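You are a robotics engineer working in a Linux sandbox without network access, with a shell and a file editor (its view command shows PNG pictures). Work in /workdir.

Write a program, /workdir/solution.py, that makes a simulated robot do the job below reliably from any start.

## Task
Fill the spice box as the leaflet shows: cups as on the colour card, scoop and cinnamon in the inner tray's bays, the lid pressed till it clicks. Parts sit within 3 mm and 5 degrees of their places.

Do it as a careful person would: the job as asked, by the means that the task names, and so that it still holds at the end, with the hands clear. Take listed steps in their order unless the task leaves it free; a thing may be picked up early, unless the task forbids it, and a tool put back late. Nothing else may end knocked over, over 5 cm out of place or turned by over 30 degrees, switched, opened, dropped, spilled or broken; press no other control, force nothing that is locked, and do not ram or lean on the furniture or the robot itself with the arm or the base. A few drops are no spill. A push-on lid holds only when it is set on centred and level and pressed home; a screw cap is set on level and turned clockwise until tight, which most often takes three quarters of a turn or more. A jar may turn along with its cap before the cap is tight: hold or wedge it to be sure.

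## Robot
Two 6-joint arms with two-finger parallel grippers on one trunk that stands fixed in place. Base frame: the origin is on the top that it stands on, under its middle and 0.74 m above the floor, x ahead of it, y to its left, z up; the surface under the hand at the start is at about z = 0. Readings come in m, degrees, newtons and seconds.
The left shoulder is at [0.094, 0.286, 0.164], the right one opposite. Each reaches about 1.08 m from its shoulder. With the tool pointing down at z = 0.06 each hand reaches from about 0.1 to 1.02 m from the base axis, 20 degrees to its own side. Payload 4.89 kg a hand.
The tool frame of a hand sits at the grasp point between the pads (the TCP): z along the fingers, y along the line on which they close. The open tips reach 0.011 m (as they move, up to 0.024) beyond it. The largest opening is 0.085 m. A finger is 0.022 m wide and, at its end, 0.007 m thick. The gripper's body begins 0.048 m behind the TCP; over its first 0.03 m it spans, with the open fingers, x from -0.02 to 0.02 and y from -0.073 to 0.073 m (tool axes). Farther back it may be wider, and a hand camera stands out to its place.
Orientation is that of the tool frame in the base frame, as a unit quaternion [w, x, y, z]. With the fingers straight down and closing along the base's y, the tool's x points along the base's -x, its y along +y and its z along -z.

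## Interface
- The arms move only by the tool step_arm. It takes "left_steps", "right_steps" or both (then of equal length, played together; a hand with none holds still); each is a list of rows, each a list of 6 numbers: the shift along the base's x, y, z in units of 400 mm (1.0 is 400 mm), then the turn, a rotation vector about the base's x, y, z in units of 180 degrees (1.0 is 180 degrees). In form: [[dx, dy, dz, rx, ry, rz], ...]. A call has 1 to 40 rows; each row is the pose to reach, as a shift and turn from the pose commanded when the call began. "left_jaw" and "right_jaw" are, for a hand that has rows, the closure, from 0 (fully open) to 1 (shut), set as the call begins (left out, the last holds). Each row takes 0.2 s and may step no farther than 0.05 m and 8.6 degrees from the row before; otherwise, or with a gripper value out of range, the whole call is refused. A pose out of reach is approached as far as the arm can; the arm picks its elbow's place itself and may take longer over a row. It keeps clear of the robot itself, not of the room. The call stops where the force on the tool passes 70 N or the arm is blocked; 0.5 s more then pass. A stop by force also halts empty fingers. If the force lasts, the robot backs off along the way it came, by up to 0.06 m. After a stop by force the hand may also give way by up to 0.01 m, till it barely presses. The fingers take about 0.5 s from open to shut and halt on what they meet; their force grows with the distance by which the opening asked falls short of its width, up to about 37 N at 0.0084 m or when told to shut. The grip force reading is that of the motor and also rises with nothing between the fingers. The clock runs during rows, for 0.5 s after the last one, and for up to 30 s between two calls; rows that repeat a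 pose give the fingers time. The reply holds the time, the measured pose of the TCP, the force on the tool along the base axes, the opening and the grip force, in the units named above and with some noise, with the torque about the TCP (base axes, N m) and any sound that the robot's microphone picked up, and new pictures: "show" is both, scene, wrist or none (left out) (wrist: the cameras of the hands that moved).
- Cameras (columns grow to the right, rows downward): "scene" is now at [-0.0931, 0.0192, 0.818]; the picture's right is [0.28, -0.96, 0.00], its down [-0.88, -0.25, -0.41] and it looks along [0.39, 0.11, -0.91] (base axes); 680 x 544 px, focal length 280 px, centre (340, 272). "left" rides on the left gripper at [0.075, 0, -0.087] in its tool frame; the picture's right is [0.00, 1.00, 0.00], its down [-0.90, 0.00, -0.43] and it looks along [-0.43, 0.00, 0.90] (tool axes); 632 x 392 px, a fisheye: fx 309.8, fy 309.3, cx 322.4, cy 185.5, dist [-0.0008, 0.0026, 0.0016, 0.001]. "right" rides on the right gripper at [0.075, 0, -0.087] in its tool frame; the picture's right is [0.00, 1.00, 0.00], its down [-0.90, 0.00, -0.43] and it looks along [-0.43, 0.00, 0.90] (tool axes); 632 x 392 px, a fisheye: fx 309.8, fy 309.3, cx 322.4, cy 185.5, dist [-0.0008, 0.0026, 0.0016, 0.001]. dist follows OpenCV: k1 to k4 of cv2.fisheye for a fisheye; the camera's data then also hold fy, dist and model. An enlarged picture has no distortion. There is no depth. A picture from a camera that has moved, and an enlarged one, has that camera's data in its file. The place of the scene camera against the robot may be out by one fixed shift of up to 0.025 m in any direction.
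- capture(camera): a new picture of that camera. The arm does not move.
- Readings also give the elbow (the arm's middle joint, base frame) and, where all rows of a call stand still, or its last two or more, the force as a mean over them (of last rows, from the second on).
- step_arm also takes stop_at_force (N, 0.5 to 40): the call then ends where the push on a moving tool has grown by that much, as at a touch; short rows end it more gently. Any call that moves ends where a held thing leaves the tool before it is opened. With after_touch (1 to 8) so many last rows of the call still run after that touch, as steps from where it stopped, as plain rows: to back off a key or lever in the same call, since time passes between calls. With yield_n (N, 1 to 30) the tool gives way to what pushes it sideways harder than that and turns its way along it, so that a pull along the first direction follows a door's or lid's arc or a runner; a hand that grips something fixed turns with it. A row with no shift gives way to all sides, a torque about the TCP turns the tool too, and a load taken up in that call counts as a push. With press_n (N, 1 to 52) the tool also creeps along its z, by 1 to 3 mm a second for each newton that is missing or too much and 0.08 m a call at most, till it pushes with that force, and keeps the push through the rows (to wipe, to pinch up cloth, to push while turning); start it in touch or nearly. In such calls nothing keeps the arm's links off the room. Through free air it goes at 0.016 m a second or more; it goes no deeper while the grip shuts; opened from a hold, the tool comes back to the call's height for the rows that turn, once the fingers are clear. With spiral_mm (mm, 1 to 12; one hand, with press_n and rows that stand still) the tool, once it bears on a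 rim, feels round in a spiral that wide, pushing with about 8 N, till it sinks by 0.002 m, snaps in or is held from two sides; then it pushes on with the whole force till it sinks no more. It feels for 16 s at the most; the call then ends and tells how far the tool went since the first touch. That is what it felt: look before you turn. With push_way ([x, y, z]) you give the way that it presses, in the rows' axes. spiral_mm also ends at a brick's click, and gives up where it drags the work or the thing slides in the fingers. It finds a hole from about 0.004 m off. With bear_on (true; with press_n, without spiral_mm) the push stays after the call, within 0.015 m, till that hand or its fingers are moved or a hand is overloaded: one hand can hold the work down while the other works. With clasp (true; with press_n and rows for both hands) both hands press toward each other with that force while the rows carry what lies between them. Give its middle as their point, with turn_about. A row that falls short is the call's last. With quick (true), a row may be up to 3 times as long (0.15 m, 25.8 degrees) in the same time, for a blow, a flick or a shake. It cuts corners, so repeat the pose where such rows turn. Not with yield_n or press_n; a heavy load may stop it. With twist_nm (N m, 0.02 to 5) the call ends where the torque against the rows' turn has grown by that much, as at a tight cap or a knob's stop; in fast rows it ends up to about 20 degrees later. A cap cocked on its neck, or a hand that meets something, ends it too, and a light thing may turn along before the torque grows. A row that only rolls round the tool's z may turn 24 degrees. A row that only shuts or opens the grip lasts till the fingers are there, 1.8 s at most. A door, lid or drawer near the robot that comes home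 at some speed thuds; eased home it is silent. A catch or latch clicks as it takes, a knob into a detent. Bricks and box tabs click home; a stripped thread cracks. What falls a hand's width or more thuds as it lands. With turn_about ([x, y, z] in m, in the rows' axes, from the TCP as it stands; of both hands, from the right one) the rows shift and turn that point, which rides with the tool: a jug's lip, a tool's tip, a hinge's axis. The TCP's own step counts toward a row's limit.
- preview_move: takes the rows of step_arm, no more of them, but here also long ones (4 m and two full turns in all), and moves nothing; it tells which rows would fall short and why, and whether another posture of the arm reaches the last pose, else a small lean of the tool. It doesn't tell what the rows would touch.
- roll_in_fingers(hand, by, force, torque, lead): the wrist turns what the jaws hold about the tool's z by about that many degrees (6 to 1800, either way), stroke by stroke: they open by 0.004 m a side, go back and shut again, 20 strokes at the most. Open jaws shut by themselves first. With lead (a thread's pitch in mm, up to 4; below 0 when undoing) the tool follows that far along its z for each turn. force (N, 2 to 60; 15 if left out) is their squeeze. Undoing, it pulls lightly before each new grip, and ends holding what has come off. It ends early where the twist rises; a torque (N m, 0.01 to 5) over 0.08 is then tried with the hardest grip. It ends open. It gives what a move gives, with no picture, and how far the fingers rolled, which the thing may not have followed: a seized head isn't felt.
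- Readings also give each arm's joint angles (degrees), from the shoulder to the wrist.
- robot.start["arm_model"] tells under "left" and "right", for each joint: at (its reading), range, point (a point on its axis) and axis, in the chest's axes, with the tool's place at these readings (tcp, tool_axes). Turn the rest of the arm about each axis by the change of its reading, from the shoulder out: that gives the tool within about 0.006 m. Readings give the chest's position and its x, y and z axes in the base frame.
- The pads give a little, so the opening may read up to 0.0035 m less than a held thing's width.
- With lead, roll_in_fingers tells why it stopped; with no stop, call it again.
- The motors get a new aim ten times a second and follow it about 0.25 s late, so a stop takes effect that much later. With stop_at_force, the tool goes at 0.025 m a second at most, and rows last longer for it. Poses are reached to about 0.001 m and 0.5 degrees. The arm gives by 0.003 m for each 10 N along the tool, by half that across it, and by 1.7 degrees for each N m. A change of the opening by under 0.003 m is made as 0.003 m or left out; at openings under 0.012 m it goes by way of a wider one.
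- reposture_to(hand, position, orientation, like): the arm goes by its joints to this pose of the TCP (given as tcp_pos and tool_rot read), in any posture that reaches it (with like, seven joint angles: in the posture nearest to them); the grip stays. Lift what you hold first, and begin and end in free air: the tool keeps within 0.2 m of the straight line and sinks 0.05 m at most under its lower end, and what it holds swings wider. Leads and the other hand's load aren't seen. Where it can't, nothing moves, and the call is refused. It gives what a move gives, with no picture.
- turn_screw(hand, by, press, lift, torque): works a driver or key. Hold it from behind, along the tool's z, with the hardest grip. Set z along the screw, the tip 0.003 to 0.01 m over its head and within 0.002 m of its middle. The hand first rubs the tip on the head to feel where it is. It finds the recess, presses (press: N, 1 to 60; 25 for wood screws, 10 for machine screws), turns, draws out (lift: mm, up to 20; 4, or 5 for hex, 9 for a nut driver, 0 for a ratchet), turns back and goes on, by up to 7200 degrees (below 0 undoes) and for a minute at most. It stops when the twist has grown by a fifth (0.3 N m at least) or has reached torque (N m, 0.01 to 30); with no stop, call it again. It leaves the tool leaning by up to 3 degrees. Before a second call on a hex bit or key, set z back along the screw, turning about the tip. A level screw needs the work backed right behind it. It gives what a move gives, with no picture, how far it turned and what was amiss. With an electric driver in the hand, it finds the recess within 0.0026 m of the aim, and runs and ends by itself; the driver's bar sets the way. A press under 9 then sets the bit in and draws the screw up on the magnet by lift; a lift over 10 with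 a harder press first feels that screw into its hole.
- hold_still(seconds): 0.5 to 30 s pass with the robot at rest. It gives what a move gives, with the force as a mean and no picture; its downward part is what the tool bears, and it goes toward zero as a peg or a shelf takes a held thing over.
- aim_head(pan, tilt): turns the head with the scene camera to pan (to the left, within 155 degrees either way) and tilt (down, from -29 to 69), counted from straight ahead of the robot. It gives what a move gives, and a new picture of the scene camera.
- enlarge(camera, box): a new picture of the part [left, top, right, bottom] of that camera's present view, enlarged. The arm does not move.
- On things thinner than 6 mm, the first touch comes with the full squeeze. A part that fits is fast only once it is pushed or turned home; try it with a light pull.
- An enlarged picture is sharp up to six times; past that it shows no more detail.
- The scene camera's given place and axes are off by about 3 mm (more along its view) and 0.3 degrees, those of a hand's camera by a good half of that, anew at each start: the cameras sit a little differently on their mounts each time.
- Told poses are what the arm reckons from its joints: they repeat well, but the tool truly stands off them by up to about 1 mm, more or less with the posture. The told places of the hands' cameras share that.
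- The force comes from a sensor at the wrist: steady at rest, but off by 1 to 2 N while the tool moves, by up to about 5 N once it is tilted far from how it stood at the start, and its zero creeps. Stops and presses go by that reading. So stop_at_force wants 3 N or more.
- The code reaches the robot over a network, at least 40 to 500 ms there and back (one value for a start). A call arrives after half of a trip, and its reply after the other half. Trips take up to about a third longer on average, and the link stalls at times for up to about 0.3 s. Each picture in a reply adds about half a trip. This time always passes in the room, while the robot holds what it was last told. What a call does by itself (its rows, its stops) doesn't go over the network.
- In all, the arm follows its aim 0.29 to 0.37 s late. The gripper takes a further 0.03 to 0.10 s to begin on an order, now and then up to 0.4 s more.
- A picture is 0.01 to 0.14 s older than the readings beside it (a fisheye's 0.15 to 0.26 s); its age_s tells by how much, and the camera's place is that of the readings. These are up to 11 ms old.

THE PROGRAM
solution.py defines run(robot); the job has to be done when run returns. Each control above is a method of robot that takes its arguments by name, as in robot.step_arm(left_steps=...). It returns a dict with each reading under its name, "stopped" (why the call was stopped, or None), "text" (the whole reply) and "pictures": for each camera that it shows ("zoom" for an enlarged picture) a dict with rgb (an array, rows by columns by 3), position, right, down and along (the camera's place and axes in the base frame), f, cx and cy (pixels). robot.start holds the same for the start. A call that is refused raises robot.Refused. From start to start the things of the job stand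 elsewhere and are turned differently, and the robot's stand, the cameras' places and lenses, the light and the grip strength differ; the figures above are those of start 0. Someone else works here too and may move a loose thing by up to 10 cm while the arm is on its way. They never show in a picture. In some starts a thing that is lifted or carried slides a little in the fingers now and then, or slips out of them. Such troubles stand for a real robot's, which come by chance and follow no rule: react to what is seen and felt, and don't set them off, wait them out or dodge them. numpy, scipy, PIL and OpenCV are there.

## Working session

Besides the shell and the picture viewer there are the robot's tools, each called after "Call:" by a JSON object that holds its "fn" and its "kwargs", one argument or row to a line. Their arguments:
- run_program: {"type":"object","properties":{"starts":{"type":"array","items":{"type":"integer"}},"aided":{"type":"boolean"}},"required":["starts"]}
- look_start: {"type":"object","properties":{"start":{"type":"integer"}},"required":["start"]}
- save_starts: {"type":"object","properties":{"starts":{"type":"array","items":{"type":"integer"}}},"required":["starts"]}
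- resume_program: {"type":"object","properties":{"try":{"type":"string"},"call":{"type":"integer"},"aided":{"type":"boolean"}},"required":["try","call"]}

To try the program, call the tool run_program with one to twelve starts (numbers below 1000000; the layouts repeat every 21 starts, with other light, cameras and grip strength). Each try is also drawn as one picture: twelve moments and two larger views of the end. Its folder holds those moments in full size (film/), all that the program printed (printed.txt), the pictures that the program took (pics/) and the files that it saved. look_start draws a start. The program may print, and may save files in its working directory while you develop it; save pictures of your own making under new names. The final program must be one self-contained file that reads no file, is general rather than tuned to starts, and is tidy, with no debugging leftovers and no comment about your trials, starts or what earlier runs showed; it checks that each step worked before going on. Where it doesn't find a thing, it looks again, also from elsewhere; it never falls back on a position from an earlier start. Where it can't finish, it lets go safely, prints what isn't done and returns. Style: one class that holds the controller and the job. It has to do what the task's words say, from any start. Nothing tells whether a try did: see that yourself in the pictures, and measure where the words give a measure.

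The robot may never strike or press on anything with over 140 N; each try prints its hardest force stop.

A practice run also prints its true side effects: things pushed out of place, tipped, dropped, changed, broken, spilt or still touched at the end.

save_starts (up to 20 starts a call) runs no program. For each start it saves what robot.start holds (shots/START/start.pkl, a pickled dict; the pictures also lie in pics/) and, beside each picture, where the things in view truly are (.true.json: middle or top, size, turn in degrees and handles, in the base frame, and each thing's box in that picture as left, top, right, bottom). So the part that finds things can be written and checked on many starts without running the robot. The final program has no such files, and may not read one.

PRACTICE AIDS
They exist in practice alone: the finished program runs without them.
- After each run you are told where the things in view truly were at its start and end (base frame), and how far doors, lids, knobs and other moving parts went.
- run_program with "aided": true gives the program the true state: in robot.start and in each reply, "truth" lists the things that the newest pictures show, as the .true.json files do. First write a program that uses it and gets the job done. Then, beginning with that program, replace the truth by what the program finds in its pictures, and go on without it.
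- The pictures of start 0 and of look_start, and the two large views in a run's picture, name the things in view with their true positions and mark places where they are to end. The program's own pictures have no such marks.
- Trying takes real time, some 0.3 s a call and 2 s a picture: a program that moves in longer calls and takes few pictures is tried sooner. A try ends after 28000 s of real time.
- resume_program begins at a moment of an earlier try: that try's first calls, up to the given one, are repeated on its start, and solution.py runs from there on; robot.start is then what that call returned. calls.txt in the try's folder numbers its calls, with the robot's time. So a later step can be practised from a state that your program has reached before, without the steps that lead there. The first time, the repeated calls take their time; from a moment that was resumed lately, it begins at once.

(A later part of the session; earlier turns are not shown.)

```bash
cd /workdir; sed -n 480,960p dev/sol.py
```

```text
        return view and self.closer(view, "box", self.places["box"])

    def look(self, hand, point, distance, yaws=None):
        """A picture with the point in the free part of the hand camera's view, or None."""
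        self.change_to(hand)
        facing, posts, poses = self.bearing(point[:2] - self.base[hand]), self.cylinders([]), []
        for lean in (10, 19, 27, 35, 43):
            for yaw in facing + np.arange(-90, 91, 30) if yaws is None else yaws:
                pose = np.array([0, 0, 0, yaw, lean, 0.0])
                pose[:3] = point - self.axes(pose) @ DOWN @ (EYE + distance * SIGHT)
                room = np.linalg.norm(self.hand_points(pose, OPEN)[:, None, :2] - posts[:, :2], axis=2) - posts[:, 2]
                if self.in_reach(hand, pose) and room.min() > 0.03:
                    poses.append((abs(lean - 19) + 0.1 * abs(yaw - (facing if yaws is None else yaws[0])), pose))
        for _, pose in sorted(poses, key=lambda entry: entry[0])[:14]:
            if self.can_visit(hand, pose):
                self.rise(hand)
                if self.travel(hand, pose, opening=OPEN):
                    return self.picture()
        return None

    def picture(self):
        self.reply = self.robot.hold_still(seconds=0.5)
        view = self.view_of(self.robot.capture(camera=self.hand)["pictures"][self.hand])
        grid = self.plane(view["position"], 0.3, 0, 0.005)
        tints = self.sample(view, grid)[self.visible(view, grid)] @ TINT
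        warm = tints[(tints[:, 0] > 0.12) & (tints[:, 0] < 0.5)]
        view["wood"] = np.median(warm if len(warm) else tints, 0)
        return view

    def closer(self, view, name, pose):
        """An enlarged picture of the thing."""
        pixels = self.project(view, self.outline(view, name, pose)[0])
        size = view["log"].shape[1::-1]
        half = min(0.55 * np.ptp(pixels, axis=0).max() + 12, min(size) / 2)
        middle = np.clip((pixels.min(0) + pixels.max(0)) / 2, half, np.subtract(size, half))
        box = [int(edge) for edge in (*(middle - half), *(middle + half))]
        return self.view_of(self.robot.enlarge(camera=self.hand, box=box)["pictures"]["zoom"]) | {"wood": view["wood"]}

    def view_of(self, picture):
        pose = self.pose(self.hand)
        view = dict(picture, log=np.log(picture["rgb"].astype(np.float32) + 12),
                    axes=np.array([picture["right"], picture["down"], picture["along"]]).T,
                    tcp=pose[:3], tool=self.axes(pose) @ DOWN, opening=self.opening(),
                    height_slack=0.0007 if self.hand in self.mount else 0.003)
        return self.remounted(view, self.mount.get(self.hand, np.zeros(6)))

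    @staticmethod
    def remounted(view, mount):
        return dict(view, position=view["position"] + view["tool"] @ mount[:3],
                    axes=Rotation.from_rotvec(view["tool"] @ mount[3:]).as_matrix() @ view["axes"])

    # ------------------------------------------------------------------ reading pictures

    def build_shapes(self):
        """For each thing: the mix of log colours that falls across its edges, the edges, and a patch of its colour.

        An edge is cut across at many points.  Each cut has five corners: x, y, z and the edge's normal.
        """
        def cuts(points, normals, profile):
            out, z = np.array(profile + profile[-1:] * (5 - len(profile))).T
            return np.array([np.c_[point + out[:, None] * normal, z, [normal] * 5] for point, normal in zip(points, normals)])

        def circle(radius, *heights, side=1, count=48, x=0.0, gap=0):
            out = self.heading(np.linspace(gap, 360 - gap, 2 * count + 1)[1::2])
            return cuts(out * radius + [x, 0], out * side, [(0, z) for z in heights])

        def lines(x, y, length, apart, normal, profile, side=1):
            marks = np.linspace(-0.5, 0.5, max(3, int(length / 0.004)))[:, None] * length * self.heading(normal + 90)
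            return np.vstack([cuts(marks + [x, y] + out * apart / 2, [out * side] * len(marks), profile)
                              for out in self.heading(np.array([normal, normal + 180]))])

        bays = [lines(0, y, length - 0.009, apart + side * 0.0036, normal, [(0, 0.008)], side)
                for y in (-BAY_OFFSET, BAY_OFFSET) for side in (-1, 1)
                for length, apart, normal in ((0.087, 0.037, 90), (0.037, 0.087, 0))]
        sticks = [(0.0094, 0.0026), (0.010, 0.005), (0.0094, 0.0074), (0.0042, 0.0165), (0.003, 0.0177)]
        shapes = {
            "box": ((-1, 0, 1), [circle(0.0918, BOX_HEIGHT, count=120)]),
            "cup": ((0, 0, 0.8), [circle(0.0277, 0.038), circle(0.0259, 0.038, side=-1)]),
            "salt": ((0, 0, 1.2), [circle(0.0275, 0.038), circle(0.0257, 0.038, 0.024, side=-1)]),
            "tray": ((1, 0, -0.5), [circle(0.0877, 0.010, count=72), circle(0.0825, 0.010, side=-1, count=72), *bays]),
            "cinnamon": ((1.6, -1.6, 0), [lines(0, 0, 0.066, 0, 90, sticks),
                                          lines(0, 0, 0.012, 0.072, 0, [(0, 0.003), (0, 0.010)]),
                                          lines(0, 0, 0.005, 0.003, 0, [(0, 0.0185)], side=-1)]),
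            "scoop": ((-0.5, 1.3, 0), [lines(0.0135, 0, 0.040, 0.011, 90, [(0, 0.011), (0, 0.006)]),
                                       lines(0, 0, 0.004, 0.073, 0, [(0, 0.010), (0, 0.006)])[:3],
                                       circle(0.0135, 0.014, count=16, x=-0.0235, gap=40),
                                       circle(0.0113, 0.014, side=-1, count=16, x=-0.0235)]),
            "lid": ((-0.6, 0, 1.2), [circle(0.0945, 0.016, 0.001, count=90), circle(0.0704, 0.016, side=-1, count=72)]),
        }
        patches = {"cup": np.vstack([circle(radius, 0.034, count=16) for radius in (0.008, 0.016)]),
                   "cinnamon": lines(0, 0, 0.055, 0.006, 90, [(0, 0.015)]),
                   "scoop": lines(0.0135, 0, 0.032, 0.004, 90, [(0, 0.012)])}
        return {name: dict(mix=np.float32(mix), edges=np.vstack(edges), patch=patches.get(self.kind(name)))
                for name in THINGS for mix, edges in [shapes.get(name, shapes["cup"])]}

    @staticmethod
    def plane(centre, half, height, cell):
        marks = np.arange(-half, half, cell)
        return np.stack(np.broadcast_arrays(centre[0] + marks[:, None], centre[1] + marks, height), -1)

    @staticmethod
    def project(view, points):
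        x, y, z = np.moveaxis((points - view["position"]) @ view["axes"], -1, 0)
        if view.get("model") == "fisheye":
            off = np.hypot(x, y) + 1e-9
            angle = np.arctan2(off, z)
            scale = angle * np.polyval([*view["dist"][::-1], 1], angle ** 2) / off
        else:
            scale = 1 / np.maximum(z, 1e-3)
        return np.stack([view["cx"] + view["f"] * x * scale, view["cy"] + view.get("fy", view["f"]) * y * scale], -1)

    def sample(self, view, points):
        pixels = (self.project(view, points) - 0.5).astype(np.float32)
        return cv2.remap(view["log"], pixels[..., 0], pixels[..., 1], cv2.INTER_LINEAR, borderMode=cv2.BORDER_REPLICATE)

    def visible(self, view, points):
        """Which points lie in the picture and not behind the box's wall or the hand's own fingers."""
        middle = np.array(view["log"].shape[1::-1]) / 2
        rays = points - view["position"]
        seen = (np.abs(self.project(view, points) - middle) < middle - 3).all(-1)
        seen &= rays @ view["axes"][:, 2] > 0.55 * np.linalg.norm(rays, axis=-1)
        if "box" in self.places:
            level = points + rays * np.maximum(BOX_HEIGHT - 0.004 - points[..., 2:], 0) / rays[..., 2:]
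            seen &= np.equal(*(np.linalg.norm(at[..., :2] - self.places["box"][:2], axis=-1) < 0.089 for at in (points, level)))
        eye, rays = (view["position"] - view["tcp"]) @ view["tool"], rays @ view["tool"]
        for x in (0.013, 0, -0.013):
            share = (x - eye[0]) / np.minimum(rays[..., 0], -1e-6)
            beside = np.abs(eye[1] + share * rays[..., 1]) - view["opening"] / 2
            rise = self.tip(view["opening"]) - eye[2] - share * rays[..., 2]
            finger = (rise > -0.002) & (beside > -0.003) & (beside < np.interp(rise, FINGER_RISE, FINGER_THICKNESS) + 0.003)
            seen &= ~((share < 1) & (finger | (rise > 0.052)))
        return seen

    def colour_fits(self, view, name, pose):
        """Whether the colour there is the thing's, and nearer to that than to what it might be taken for."""
        if name not in COLOURS:
            return True
        points = self.shapes[name]["patch"][:, 0, :3] @ self.axes(pose).T + pose[:3]
        tints = self.sample(view, points[None])[0][self.visible(view, points)] @ TINT - view["wood"]
        if len(tints) < len(points) / 3:
            return False
        misses = {other: np.linalg.norm((np.median(tints, 0) - COLOURS[other]) / TINT_SCATTER)
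                  for other in (CUPS if name in CUPS else (name, "table"))}
        return misses[name] <= min(2.5, *misses.values())

    def candidates(self, view, name, floor):
        """Likely poses of a thing at the height floor: where the picture's edges run along its outline."""
        edges = self.shapes[name]["edges"][:, 1]
        grid = self.plane(view["position"], 0.85 * view["position"][2], floor + np.median(edges[:, 2]), CELL / 2)
        rows, columns = np.gradient(cv2.GaussianBlur(self.sample(view, grid), (0, 0), 1) @ TINT / TINT_SCATTER, axis=(0, 1))
        *grain, strength = (cv2.GaussianBlur(image.sum(-1), (0, 0), 1)[::2, ::2]
                            for image in (rows ** 2 - columns ** 2, 2 * rows * columns, rows ** 2 + columns ** 2))
        grid = grid[::2, ::2]
        seen = self.visible(view, grid).astype(np.float32)
        grain *= seen / (strength + 0.01)
        size = int(np.hypot(*edges[:, :2].T).max() / CELL) + 4
        best, yaws = np.full(seen.shape, -1.0), np.zeros(seen.shape)
        for yaw in range(0, SYMMETRY.get(name, 1), 6):
            cells = edges[:, :2] @ self.axes([0, 0, 0, yaw, 0, 0])[:2, :2].T / CELL
            blobs = np.exp(-(np.arange(-size, size + 1) - cells[..., None]) ** 2 / 1.5)
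            doubled = self.heading(2 * (yaw + self.bearing(edges[:, 3:].T)))
            stencil = np.float32([(blobs[:, 0].T * share) @ blobs[:, 1] for share in doubled.T])
            weight = np.hypot(*stencil)
            across, along, shown = (cv2.filter2D(image, -1, kernel, borderType=cv2.BORDER_CONSTANT)
                                    for image, kernel in zip((*grain, seen), (*stencil, weight)))
            score = (across + along) / np.maximum(shown, 0.7 * weight.sum())
            yaws[score > best] = yaw
            best = np.maximum(best, score)
        peaks = sorted(zip(*np.nonzero((best == ndimage.maximum_filter(best, 21)) & (best > 0.3))), key=lambda peak: -best[peak])
        return [np.array([*grid[peak][:2], floor, yaws[peak], 0, 0]) for peak in peaks[:15]]

    def find(self, view, name):
        """Searches a picture for a thing, and notes its place once an enlarged picture bears it out."""
        for guess in self.candidates(view, name, 0):
            guess = self.measure(view, name, self.grounded(name, guess), 0.4, 0.8)
            if guess is not None and self.colour_fits(view, name, guess):
                close = self.closer(view, name, guess)
                pose = self.measure(close, name, guess, 0.6, 0.8)
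                if pose is not None and self.colour_fits(close, name, pose):
                    self.places[name] = pose
                    return

    def find_fallen(self, name, near):
        """Searches pictures from several sides for a thing that may lie at any height or tilt, and notes its place."""
        points = [near[:2], *(near[:2] + 0.09 * self.heading(np.array([0, 120, 240])))]
        views = [view for point in points if (view := self.look(self.hand, np.r_[point, 0.04], 0.27))]
        tilts = [(0, 0), *(22 * self.heading(np.arange(0, 360, 180 if name in LONG else 45)))]
        for view in views if len(views) > 1 else ():
            fits = [self.settle(views, name, np.r_[guess[:4], tilt], 0.6) for floor in np.arange(0.002, 0.08, 0.014)
                    for guess in self.candidates(view, name, floor)[:3] for tilt in tilts]
            for pose, agreement in sorted(fits, key=lambda result: -result[1]):
                if agreement >= 0.5 and self.colour_fits(view, name, pose):
                    self.places[name] = pose
                    if not self.askew(name):
                        self.places[name] = self.grounded(name, pose)
                    return

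    def measure(self, view, name, guess, needed=0.5, shown=0.3):
        """The pose of a thing that stands near the guess, or None if it is not there.

        The needed share of its outline has to agree, of which at least the share shown counts as visible.
        """
        pose, agreement = self.fit(view, name, guess, shown)
        return np.r_[pose[:2], guess[2], pose[3], guess[4:]] if agreement >= needed else None

    def outline(self, view, name, pose):
        """The thing's edge points as the camera sees them, their normals, and its upward axis."""
        edges, turn = self.shapes[name]["edges"], self.axes(pose)
        rays = edges[..., :3] - (view["position"] - pose[:3]) @ turn
        outermost = edges[np.arange(len(edges)), ((rays[..., :2] * edges[..., 3:]).sum(-1) / rays[..., 2]).argmin(1)]
        return outermost[:, :3] @ turn.T + pose[:3], outermost[:, 3:] @ turn[:, :2].T, turn[:, 2]

    def trace(self, view, name, pose, reach):
        """Finds the edge in the picture near each visible point of the outline.

        Gives the points, the planes through camera and edge, the points' distances from them and the edges' strength.
        """
        points, normals, up = self.outline(view, name, pose)
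        steps = np.arange(-reach - 0.002, reach + 0.0021, 0.0002)
        along = np.cross(normals, up)
        probes = points[:, None] + steps[:, None] * normals[:, None]
        profile = np.mean([self.sample(view, probes + aside * along[:, None]) for aside in (-0.001, 0, 0.001)], 0)
        fall = -5 * ndimage.gaussian_filter1d(profile @ self.shapes[name]["mix"], 2.5, order=1)
        fall *= ((fall > np.roll(fall, 1, 1)) & (fall >= np.roll(fall, -1, 1)) & (fall > 0)
                 & (np.abs(steps) <= reach) & self.visible(view, probes))
        found = np.arange(len(points)), (fall * np.exp(-(steps / reach) ** 2)).argmax(1)
        planes = np.cross(probes[found] - view["position"], along)
        planes /= np.linalg.norm(planes, axis=1, keepdims=True)
        misses = (planes * (points - view["position"])).sum(1)
        seen = self.visible(view, points)
        return points[seen], planes[seen], misses[seen], fall[found][seen]

    @staticmethod
    def solve(slopes, misses, strength, drift, slack, reach):
        """A robust least squares step; slack tells how far each unknown is likely to drift from its guess."""
        step = np.zeros(len(slack))
        for _ in range(5):
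            weights = np.clip(strength / 0.2, 0, 1) / (1 + ((misses + slopes @ step) / (0.7 * reach)) ** 2) ** 2 * 1e6
            step = -np.linalg.solve((slopes.T * weights) @ slopes + np.diag(slack ** -2.0),
                                    (slopes.T * weights) @ misses + drift / slack ** 2)
        return step

    def fit(self, view, name, guess, shown=0.3):
        """The best pose near the guess and its agreement; long things are also tried farther along."""
        starts = [guess + shift * self.axes(guess)[:, 0] @ np.eye(3, 6) for shift in (0, -0.008, 0.008)]
        return max((self.settle([view], name, start, shown) for start in starts[:3 if name in LONG else 1]),
                   key=lambda result: result[1])

    def settle(self, views, name, guess, shown):
        """Draws the thing's outline onto its edges.  Its height and tilt are free only with several views.

        Gives the pose and the share of the outline that agrees; for long things, of their ends or their sides.
        """
        height, tilt = (0.02, 15) if len(views) > 1 else (views[0]["height_slack"], 0.01 + 0.1 * self.tilt(guess))
        pose, slack = guess.copy(), np.array([0.01, 0.01, height, 10, tilt, 0.01 if name in LONG else tilt])
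        for reach in (0.014, 0.009) * (len(views) > 1) + (0.007, 0.004, 0.002, 0.0015):
            traces = [self.trace(view, name, pose, reach) for view in views]
            points, planes, misses, strength = (np.concatenate(parts) for parts in zip(*traces))
            hinges = np.radians([[0, 0, 1], [*self.heading(pose[3] + 90), 0], self.axes(pose)[:, 0]])
            slopes = np.c_[planes, np.cross(points - pose[:3], planes) @ hinges.T]
            step = self.solve(slopes, misses, strength, pose - guess, slack, reach)
            pose += step
        tolerance = 0.0006 + 0.6 * np.linalg.norm(pose[:3] - views[0]["position"]) / views[0]["f"]
        agrees = (np.abs(misses + slopes @ step) < tolerance) & (strength > 0.04)
        shares = self.heading(self.bearing(planes.T) - pose[3]) ** 2
        whole = len(views) * (self.shapes[name]["edges"][:, 0, 3:] ** 2).sum(0)
        agreeing, counted = agrees @ shares, np.maximum(shares.sum(0), shown * whole)
        return pose, (agreeing / counted).min() if name in LONG else agreeing.sum() / counted.sum()

    # ------------------------------------------------------------------ moving

    def pose(self, hand):
        w, *vector = self.reply[hand + "_tool_rot"]
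        turn = Rotation.from_matrix(Rotation.from_quat([*vector, w]).as_matrix() @ DOWN)
        return self.unwound(hand, np.r_[self.reply[hand + "_tcp_pos"], turn.as_euler("ZYX", degrees=True)])

    def opening(self):
        return self.reply[self.hand + "_gripper_width"]

    def wrist(self, hand, pose):
        """Where the wrist stands, seen from above and from the arm's base."""
        return self.backed(pose, WRIST)[:2] - self.base[hand]

    def arm_bearing(self, hand, pose):
        wrist = self.wrist(hand, pose)
        aside = np.degrees(np.arcsin(min(1, 0.134 / np.hypot(*wrist))))
        return self.bearing(wrist) + (aside if hand == "left" else -aside)

    def unwound(self, hand, pose):
        """The same pose, with the yaw counted as the last joint has to turn for it."""
        bearing = self.arm_bearing(hand, pose)
        return np.r_[pose[:3], bearing + self.wrap(pose[3] - bearing), pose[4:]]

    def in_reach(self, hand, pose):
        """Whether the pose suits the joints and keeps clear of the head's mast and of the other, parked hand."""
        wrist, parked = self.backed(self.raised(pose, CRUISE), WRIST)[:2], PARKED[OTHER[hand]][:2]
        return (WRIST_NEAREST < np.hypot(*self.wrist(hand, pose)) < WRIST_FARTHEST
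                and abs(self.wrap(pose[3] - self.arm_bearing(hand, pose))) < 160
                and np.hypot(*(wrist - MAST)) > 0.15
                and min(np.hypot(*(wrist - parked)), np.hypot(*(pose[:2] - parked))) > 0.25)

    def arch(self, hand, start, end, height=CRUISE):
        """Stations up from start, across and down to end; a wide swing goes round the front of the base."""
        start, top = (self.unwound(hand, self.raised(pose, height)) for pose in (start, end))
        first, last = (self.bearing(self.wrist(hand, pose)) for pose in (start, top))
        middle = (start + top) / 2
        middle[:2] += 0.3 * self.heading((first + last) / 2) - self.wrist(hand, middle)
        return [start, middle, top, end] if abs(last - first) > 110 else [start, top, end]

    def route(self, hand, stations, pace, turn=8.0):
        """Evenly paced poses through the stations that keep the wrist away from the arm's base."""
        stations, poses = [self.unwound(hand, station) for station in stations], []
        for start, end in zip(stations, stations[1:]):
            line = np.linspace(start, end, 31)
            wrists = np.array([self.wrist(hand, pose) for pose in line])
            radii = np.hypot(*wrists.T)
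            least = np.minimum(0.28, np.min([radii[i] + 0.4 * np.hypot(*(wrists - wrists[i]).T) for i in (0, -1)], 0))
            line[:, :2] += wrists * np.maximum(0, least / radii - 1)[:, None]
            turns = Rotation.from_euler("ZYX", line[:, 3:], degrees=True)
            efforts = np.maximum(np.linalg.norm(np.diff(line[:, :3], axis=0), axis=1) / pace,
                                 np.degrees((turns[1:] * turns[:-1].inv()).magnitude()) / turn)
            effort = np.r_[0, np.cumsum(efforts + 1e-9)]
            marks = np.linspace(0, effort[-1], int(effort[-1] + 1.99))[1:]
            poses += list(np.transpose([np.interp(marks, effort, column) for column in line.T]))
        return poses

    def rows(self, hand, poses):
        now = self.pose(hand)
        return [[*(pose[:3] - now[:3]) / 0.4, *Rotation.from_matrix(self.axes(pose) @ self.axes(now).T).as_rotvec() / np.pi]
                for pose in poses]

    def can_visit(self, hand, *ends):
        """Whether the arm can go to these poses in turn, with a little height to spare."""
        stations = [self.pose(hand)]
        for end in ends:
            stations += self.arch(hand, stations[-1], end - [0, 0, 0.006, 0, 0, 0])
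        rows = self.rows(hand, self.route(hand, stations, 0.12, 35) + stations[-1:])
        try:
            return "every row is in reach" in self.robot.preview_move(**{hand + "_steps": rows})["text"]
        except self.robot.Refused:
            return False

    def step(self, hand, rows, opening=None, **options):
        if opening is not None:
            options[hand + "_jaw"] = float(np.clip(1 - opening / OPEN, 0, 1))
        self.reply = self.robot.step_arm(**{hand + "_steps": rows}, **options)
        self.clicked |= "snap" in str(self.reply.get("heard"))
        return not self.reply["stopped"]

    def move(self, hand, stations, pace=0.04, **options):
        """Goes through the stations; tells whether the hand got to the last one."""
        poses = self.route(hand, [self.pose(hand), *stations], pace)
        if not poses and "opening" in options:
            poses = stations[-1:]
        for first in range(0, len(poses), 38):
            part = poses[max(first - 1, 0):first + 38]
            if not self.step(hand, self.rows(hand, part + part[-1:]), **options):
                return False
            miss = self.pose(hand) - part[-1]
            if np.linalg.norm(miss[:3]) > 0.005 or np.abs(self.wrap(miss[3:])).max() > 5:
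                return False
        return True

    def travel(self, hand, end, height=CRUISE, **options):
        """Goes to end in an arch; a hand that the robot's own body halts on the way turns back."""
        stations = self.arch(hand, self.pose(hand), end, height)
        arrived = self.move(hand, stations, **options)
        if not arrived and not self.reply["stopped"]:
            self.move(hand, self.arch(hand, self.pose(hand), stations[0], height), **options)
        return arrived

    def park(self, hand):
        """Takes an arm out of the way, if need be by way of the open table; tells whether it got there."""
        for end in (PARKED[hand], np.array([0.4, self.base[hand][1] / 2, 0.3, 0, 0, 0]), PARKED[hand]):
            self.move(hand, self.arch(hand, self.pose(hand), end))
            if np.linalg.norm((self.pose(hand) - PARKED[hand])[:3]) < 0.05:
                return True
        return False

    def rise(self, hand, height=CRUISE):
        """Draws the hand back along its fingers; where the robot's own body halts that, it steps ahead."""
        self.move(hand, [self.raised(self.pose(hand), height)], 0.02)
        if 0.12 < self.pose(hand)[2] < CRUISE - 0.002:
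            self.move(hand, [self.pose(hand) + [0.05, 0, 0.02, 0, 0, 0]], 0.02)

    def lower(self, end):
        """Goes down gently till end or a touch; gives the height that is left."""
        near = end + [0, 0, np.clip(self.pose(self.hand)[2] - end[2], 0, 0.008), 0, 0, 0]
        free = self.move(self.hand, [near], 0.005, stop_at_force=4)
        for _ in range(3):
            drop = end[2] - self.pose(self.hand)[2]
            if free and abs(drop) > 0.0005:
                free = self.step(self.hand, [[0, 0, min(row / 4, 1) * drop / 0.4, 0, 0, 0] for row in range(1, 6)], stop_at_force=4)
        return self.pose(self.hand)[2] - end[2]

    def set_opening(self, opening):
        self.step(self.hand, [[0] * 6] * 4, opening)

    def change_to(self, hand):
        if self.hand != hand:
            if not self.park(OTHER[hand]):
                raise RuntimeError(f"the {OTHER[hand]} arm cannot get out of the way")
            self.hand = hand

    def use(self, hand):
        self.change_to(hand)
        if hand not in self.mount:
            self.calibrate()
            self.change_to(hand)

    # ------------------------------------------------------------------ geometry

    @staticmethod
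    def kind(name):
        return "cup" if name in CUPS else name

    @staticmethod
    def tip(opening):
        """How far the fingertips reach beyond the TCP."""
        return np.interp(opening, [0.021, 0.035, 0.047, 0.059, OPEN], [0.0243, 0.0232, 0.0215, 0.0193, 0.011])

    @staticmethod
    def heading(angle):
        return np.stack([np.cos(np.radians(angle)), np.sin(np.radians(angle))], -1)

    @staticmethod
    def bearing(vector):
        return np.degrees(np.arctan2(vector[1], vector[0]))

    @staticmethod
    def wrap(angle, period=360):
        return (angle + period / 2) % period - period / 2

    @staticmethod
    def tilt(pose):
        return np.hypot(*pose[4:])

    @staticmethod
    def axes(pose):
        return Rotation.from_euler("ZYX", pose[3:], degrees=True).as_matrix()

    def backed(self, pose, distance):
        return np.r_[pose[:3] + distance * self.axes(pose)[:, 2], pose[3:]]

    def raised(self, pose, height):
        """The pose drawn back along the fingers till it is at least that high."""
        return self.backed(pose, max(0, height - pose[2]) / self.axes(pose)[2, 2])

    def carried(self, pose, start, end):
        """Where the pose gets to if it is fixed to something that goes from start to end."""
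        turn = self.axes(end) @ self.axes(start).T
        angles = Rotation.from_matrix(turn @ self.axes(pose)).as_euler("ZYX", degrees=True)
        return np.r_[end[:3] + turn @ (pose[:3] - start[:3]), angles]


def run(robot):
    SpiceBoxFiller(robot).run()
```

```bash
cd /workdir; cat dev/hook.py; cat dev/inject.py; cat dev/build.sh; cat dev/t_scoop.py; cat dev/t_find.py
```

```text
# ---- dev harness (logging only)
import pickle, sys, traceback
_N={'salt':'salt cup','cardamom':'cardamom cup','chilli':'chilli cup','turmeric':'turmeric cup','cumin':'cumin cup','coriander':'coriander cup','mustard':'mustard seed cup','tray':'inner tray','cinnamon':'cinnamon bundle','scoop':'spice scoop','lid':'spice box lid','box':'spice box'}
_LOG=open('log.txt','w'); _REC=[]
def _f(p): return '['+' '.join(['%.4f'%x for x in p[:3]]+['%.0f'%x for x in p[3:5]])+']'
class _Rob:
    def __init__(s,r,o): s._r=r; s._o=o; s.start=r.start; s.Refused=r.Refused; s.n=0
    def __getattr__(s,k):
        def call(**a):
            s.n+=1
            try: r=getattr(s._r,k)(**a)
            except s.Refused as e: s._o.log('REFUSED',k,str(e)[:200]); raise
            for t in r.get('truth') or []:
                o=s._o.true.get(t['name']); mine=s._o.held==t['name']
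                if o and not mine and (np.abs(np.subtract(o['centre'],t['centre'])).max()>.0045 or abs(o['tilt']-t['tilt'])>4): s._o.log('  JUMP',t['name'],o['centre'],o['yaw'],'->',t['centre'],t['yaw'],'tilt',t['tilt'])
                s._o.true[t['name']]=t
                if mine and not s._o.load: s._o.held=None
            if k in('capture','enlarge'): s._o.lasttruth=r.get('truth')
            if k=='preview_move' and 'every row' not in r['text']: s._o.log('  preview',r['text'][:130].replace('\n',' '))
            if k=='step_arm':
                h='left' if 'left_steps' in a else 'right'
                if r['stopped']: s._o.log('  STOP',r['stopped'][:75],r[h+'_tcp_pos'],r[h+'_force'],r[h+'_gripper_width'])
                if r.get('heard'): s._o.log('  HEARD',r['heard'])
            return r
        return call
class Dev(SpiceBoxFiller):
    def __init__(s,robot):
        s.true={t['name']:t for t in robot.start.get('truth') or []}; s.held=None; s.rec={}; s.data=[]; s.lasttruth=None
        super().__init__(_Rob(robot,s))
    def log(s,*a): print('%4d %6.1f'%(s.robot.n,s.reply['time']),*a,file=_LOG,flush=True)
    def rel(s,p):
        h=s.pose(s.hand); return (s.axes([0,0,0,h[3],0,0]).T@(p[:3]-h[:3])*1e3)
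    def trel(s,n):
        t=s.tpose(n); return np.r_[s.rel(t),t[4]] if t is not None else np.full(4,np.nan)
    def set_down(s,target,*a):
        l=s.load; n=l['name']; s.rec=dict(name=n,hand=s.hand,w=l['grip']['width'],target=target,yaw=l['hand'][3],seen=s.rel(l['thing']),held=s.trel(n),leave=s.carried(l['hand'],l['thing'],target),box=s.places['box'].copy(),tbox=s.tpose('box'))
        return super().set_down(target,*a)
    def set_opening(s,o):
        n=s.load and s.load['name']
        if n: s.rec.update(down=s.trel(n),at=s.pose(s.hand),F=s.reply[s.hand+'_force'])
        super().set_opening(o)
        if n: s.rec.update(open=s.trel(n))
    def tpose(s,n):
        t=s.true.get(_N[n]); return None if t is None else np.array([*t['centre'][:2],t['foot_top_z'][0],t['yaw'],t['tilt'],0])
    def err(s,n,p):
        t=s.tpose(n)
        if t is None: return ''
        d=(p-t)[:3]*1e3
        return 'err(%.1f %.1f %.1f%s%s)'%(*d,' %.1fdeg'%s.wrap(p[3]-t[3],SYMMETRY[n]) if n in SYMMETRY else '',' TILT %d'%t[4] if t[4]>1 else '')
    def view_of(s,p):
        v=super().view_of(p); v['id']=len(s.data); fr=sys._getframe(2)
        while fr.f_code.co_name in('look','look_into_box','<listcomp>','sight'): fr=fr.f_back
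        s.data.append(dict({k:x for k,x in v.items() if k not in('log','rgb')},png=cv2.imencode('.png',p['rgb'],[cv2.IMWRITE_PNG_COMPRESSION,1])[1],truth=s.lasttruth,tag=fr.f_code.co_name,hand=s.hand,n=s.robot.n,fits=[],load=s.load and dict(s.load),box=s.places.get('box',np.zeros(0)).copy(),wood=None)); return v
    def fit(s,v,n,g,sl=.3):
        p,q=super().fit(v,n,g,sl); fr=sys._getframe(1); fr=fr.f_back if fr.f_code.co_name=='measure' else fr; fr=fr.f_back if fr.f_code.co_name in('<listcomp>','follow') else fr; who=fr.f_code.co_name
        d=s.data[v['id']]; d['fits'].append((who,n,np.array(g),sl,p,q)); d['wood']=v['wood']
        if who!='calibrate' and not(who=='find' and v.get('model')=='fisheye') and not(who=='inspect' and q>.7 and np.abs(p-g)[:2].max()<.0004):
            s.log('  fit #%d'%v['id'],who,n,_f(p),'q %.2f'%q,'d(%.1f %.1f %.1f %.1f %.1f %.1f)'%(*(p-g)[:3]*1e3,*(p-g)[3:]),s.err(n,p))
        return p,q
    def calibrate(s):
        super().calibrate(); m=s.mount[s.hand]; s.log('calib',s.hand,(m[:3]*1e3).round(1),np.degrees(m[3:]).round(2),s.err('box',s.places['box']))
    def pick(s,n,grip,take):
        s.log('PICK',n,s.hand,'w',grip['width'],_f(take)); ok=super().pick(n,grip,take); s.held=_N[n] if ok else None; s.log('  picked',ok,'w',s.reply[s.hand+'_gripper_width'],'dz %.1f'%((s.pose(s.hand)[2]-take[2])*1e3)); return ok
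    def place(s,leave,spot):
        s.log('  to',_f(leave),'spot' if spot is not None else ''); ok=super().place(leave,spot)
        if not ok: s.log('  PLACE FAILED')
        return ok
    def locate(s,n):
        s.log('LOCATE',n); super().locate(n); t=s.true.get(_N[n]); p=s.places[n]; s.log('  LOCATED',n,_f(p),'roll %.0f'%p[5],'askew' if s.askew(n) else '','true',t and (t['centre'],t['yaw'],t['tilt']))
    def settle(s,V,n,g,sh):
        r=super().settle(V,n,g,sh)
        if len(V)>1: s.multi.append(r)
        return r
    def find_fallen(s,n,near):
        s.multi=[]; super().find_fallen(n,near); m=sorted(s.multi,key=lambda r:-r[1])
        o=[r for r in m if np.linalg.norm((r[0]-m[0][0])[:3])>.008]
        s.log('  fallen',n,'views #%d'%(len(s.data)-1),len(m),*['q %.2f %s'%(r[1],_f(r[0])) for r in m[:1]+o[:1]],'found' if n in s.places else 'NOT FOUND')
    def set_aside(s): s.log('SET ASIDE'); super().set_aside()
    def let_go(s):
        n=s.load['name']; s.log('  let go',_f(s.pose(s.hand)),'F',s.reply[s.hand+'_force'],'w',s.reply[s.hand+'_gripper_width']); super().let_go()
        r=s.rec; r.setdefault('name',n); r.update(end=s.tpose(n),tbox2=s.tpose('box')); _REC.append(r); s.rec={}
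        if 'seen' in r: s.log('  rel seen',r['seen'].round(1),'held',r['held'].round(1),'down',r['down'].round(1),'open',r['open'].round(1),'track',((r['at']-r['leave'])[:3]*1e3).round(1))
    def inspect(s):
        super().inspect(); s.log('  inspect',' '.join('%s(%.1f %.1f%s)'%(n[:4],*(s.places[n]-s.goal(n))[:2]*1e3,' %.1fd'%s.wrap((s.places[n]-s.goal(n))[3],SYMMETRY[n]) if n in SYMMETRY else '') for n in s.contents() if not s.covered(n)))
    def move(s,h,st,pace=.04,**o):
        ok=super().move(h,st,pace,**o)
        if not ok and not s.reply['stopped']: s.log('  SHORT',_f(st[-1]),_f(s.pose(h)))
        return ok
    def score(s):
        b=s.tpose('box')
        if b is None: return ''
        out=[]
        for n in PARTS:
            t=s.tpose(n)
            if t is None: out.append(n+'?'); continue
            g=b[:2]+(RING_RADIUS*s.heading(CUPS[n]) if CUPS.get(n) is not None else [BAY_OFFSET*(1 if n=='cinnamon' else -1),0] if n in LONG else 0)
            out.append('%.1f'%(np.hypot(*(t[:2]-g))*1e3)+('/%d'%s.wrap(t[3]+90,SYMMETRY[n]) if n in SYMMETRY else '')+('T%d'%t[4] if t[4]>1 else ''))
        return ' '.join(out)
def run(robot):
    d=Dev(robot)
    try: d.run()
    except Exception: traceback.print_exc(file=sys.stdout)
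    pickle.dump(d.data,open('data.pkl','wb')); pickle.dump(_REC,open('rec.pkl','wb')); print('END',d.score(),{k[:4]:v for k,v in d.tries.items() if v>2})

# ---- dev: lets things drop on purpose, to practise the recovery
import os,re
_S=int(re.search(r'start(\d+)',os.getcwd()).group(1)) if re.search(r'start(\d+)',os.getcwd()) else 0
_Dev=Dev
class Dev(_Dev):
    rng=None
    def carry(s,leave):
        n=s.load['name']
        if s.rng is None:
            s.rng=np.random.default_rng(int(abs(s.robot.start['left_tcp_pos'][0]*1e4+s.robot.start['right_tcp_pos'][1]*1e7)))
            s.todo=[['tray','cinnamon','scoop','lid'],['cinnamon','scoop','lid'],['lid'],['scoop','lid']][s.rng.integers(4)]
        if n not in s.todo or sys._getframe(1).f_code.co_name!='place' or np.hypot(*(leave-s.places['box'])[:2])>.1: return super().carry(leave)
        s.todo.remove(n); hand,start=s.hand,s.pose(s.hand)
        height=BOX_HEIGHT+0.016+s.load['hand'][2]-s.load['thing'][2]
        s.move(hand,[start+[0,0,.012,0,0,0]],.006)
        P=s.route(hand,s.arch(hand,s.pose(hand),np.r_[leave[:2],height,leave[3:]],height),.028)
        ob=s.cylinders([o for o in s.places if o!=n and not s.in_box(o) or o=='box'])[3:]; size=.085 if n in('tray','lid') else .02
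        over=[i for i,p in enumerate(P) if i>2 and (np.hypot(*(p[:2]-ob[:,:2]).T)-ob[:,2]).min()<size]
        k=max(2,over[int(s.rng.random()**1.5*len(over))]-1)
        if not s.move(hand,P[:k],.028): return False
        s.step(hand,s.rows(hand,[(P[k-1]+P[k])/2,P[k],P[k]]),s.load['grip']['free']); s.set_opening(s.load['grip']['hold'])
        t=s.true[_N[n]]; s.log('INJECT',n,_f(P[k]),t['centre'],t['yaw'],'tilt',t['tilt'],t['foot_top_z'],'from box %.3f'%np.hypot(*(np.array(t['centre'][:2])-s.tpose('box')[:2]))); return False
cd /workdir; cat dev/sol.py dev/hook.py "$@" > solution.py; python -c "import ast;ast.parse(open('/workdir/solution.py').read())"
import sys,glob,os,pickle,importlib.util; sys.path.insert(0,'/workdir/dev')
import show,refit,numpy as np,sol,types
from multiprocessing import Pool
np.set_printoptions(precision=2,suppress=True,linewidth=200)
NAME=sys.argv[1]
if not os.path.exists('/tmp/%s.pkl'%NAME):
    C=[]; S=show.blank()
    for g in ('022_*','024_*','026_*'):
        for p in sorted(glob.glob('/workdir/runs/'+g)):
            seen=set()
            for d in show.load(os.path.basename(p))[::-1]:
                F={f[1]:f for f in d['fits']}; t=refit.tp(d,NAME)
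                if NAME not in F or t is None or t[4]>1 or np.linalg.norm((F[NAME][4]-t)[:3])>.006: continue
                k=F[NAME][0]+('Z' if d.get('model')!='fisheye' else '')+('B' if t[2]>.02 else '')
                if k in seen: continue
                seen.add(k); ref=np.zeros(6)
                if k=='inspectZB':
                    v=show.view(d); refit.setbox(S,d); ref=np.mean([S.fit(v,h,F[h][2],.45)[0]-refit.tp(d,h) for h in('tray','box') if h in F],0)
                C.append((k,d,F[NAME],t,ref))
    pickle.dump(C,open('/tmp/%s.pkl'%NAME,'wb'))
C=pickle.load(open('/tmp/%s.pkl'%NAME,'rb')); V=[show.view(c[1]) for c in C]; src=open('/workdir/dev/sol.py').read()
def ev(var):
    s=src
    for a,b in var: assert a in s,a; s=s.replace(a,b)
    m=types.ModuleType('m'); exec(s,m.__dict__); S=m.SpiceBoxFiller.__new__(m.SpiceBoxFiller); S.shapes=S.build_shapes(); A={}
    for (k,d,f,t,ref),v in zip(C,V):
        refit.setbox(S,d); p,q=S.fit(v,NAME,f[2],f[3]); e=(p-t-ref)[:3]*1e3@S.axes([0,0,0,t[3],0,0])
        A.setdefault(k,[]).append([e[0],e[1],S.wrap(p[3]-t[3],180),q])
    return str([b for a,b in var])+''.join('\n   %-12s n%d mean %s std %s qmin %.2f'%(k,len(a),np.mean(a,0),np.std(a,0)[:3],np.min(a,0)[3]) for k,a in sorted(A.items()) if k in KEYS)
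exec(open(sys.argv[2]).read())
with Pool(8) as P:
    for r in P.map(ev,VARS): print(r)
# offline: candidates + first fit + colour on every logged survey view
import sys; sys.path.insert(0,'/workdir/dev')
import show,refit,sol,numpy as np,collections,glob,os,time
from sol import *
from multiprocessing import Pool
def one(run):
    S=show.blank(); out=[]
    for d in show.load(run):
        if d.get('model')!='fisheye' or d['tag'] not in('survey','locate') or d['wood'] is None: continue
        v=show.view(d); b=refit.tp(d,'box'); cache={}
        for n in THINGS:
            t=refit.tp(d,n); S.places={'box':b} if b is not None and n!='box' else {}
            if t is not None and t[2]>.002: continue
            vis=t is not None and S.visible(v,S.outline(v,n,t*[1,1,1,1,0,0])[0]).mean()>.9 and np.abs(t[:2]-v['position'][:2]).max()<.85*v['position'][2]-.03-.06*(n in('box','tray','lid'))
            k=S.kind(n) if n!='salt' else n
            if k not in cache: cache[k]=S.candidates(v,n,0)
            good=False; bad=[]
            for g in cache[k]:
                p,q=S.fit(v,n,g,.8); p[2]=0
                if q>=.4 and S.colour_fits(v,n,p):
                    if t is not None and np.hypot(*(p-t)[:2])<.007 and (n not in SYMMETRY or abs(S.wrap(p[3]-t[3],SYMMETRY[n]))<8): good=True; break
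                    bad.append(round(float(q),2)) if t is None or np.hypot(*(p-t)[:2])>.015 or n in SYMMETRY else 0
            out.append((n,vis,good,bad,run,d['id']))
    return out
if __name__=='__main__':
    R=[x for o in Pool(2).map(one,[os.path.basename(p) for g in sys.argv[1:] for p in glob.glob('/workdir/runs/'+g)]) for x in o]
    for n in THINGS:
        V=[r for r in R if r[0]==n and r[1]]; B=sorted([(q,r[4][4:],r[5]) for r in R if r[0]==n for q in r[3]])
        print(n,len(V),'found',sum(r[2] for r in V),'missed',[(r[4][4:],r[5]) for r in V if not r[2]],'false',len(B),B[-4:])
```

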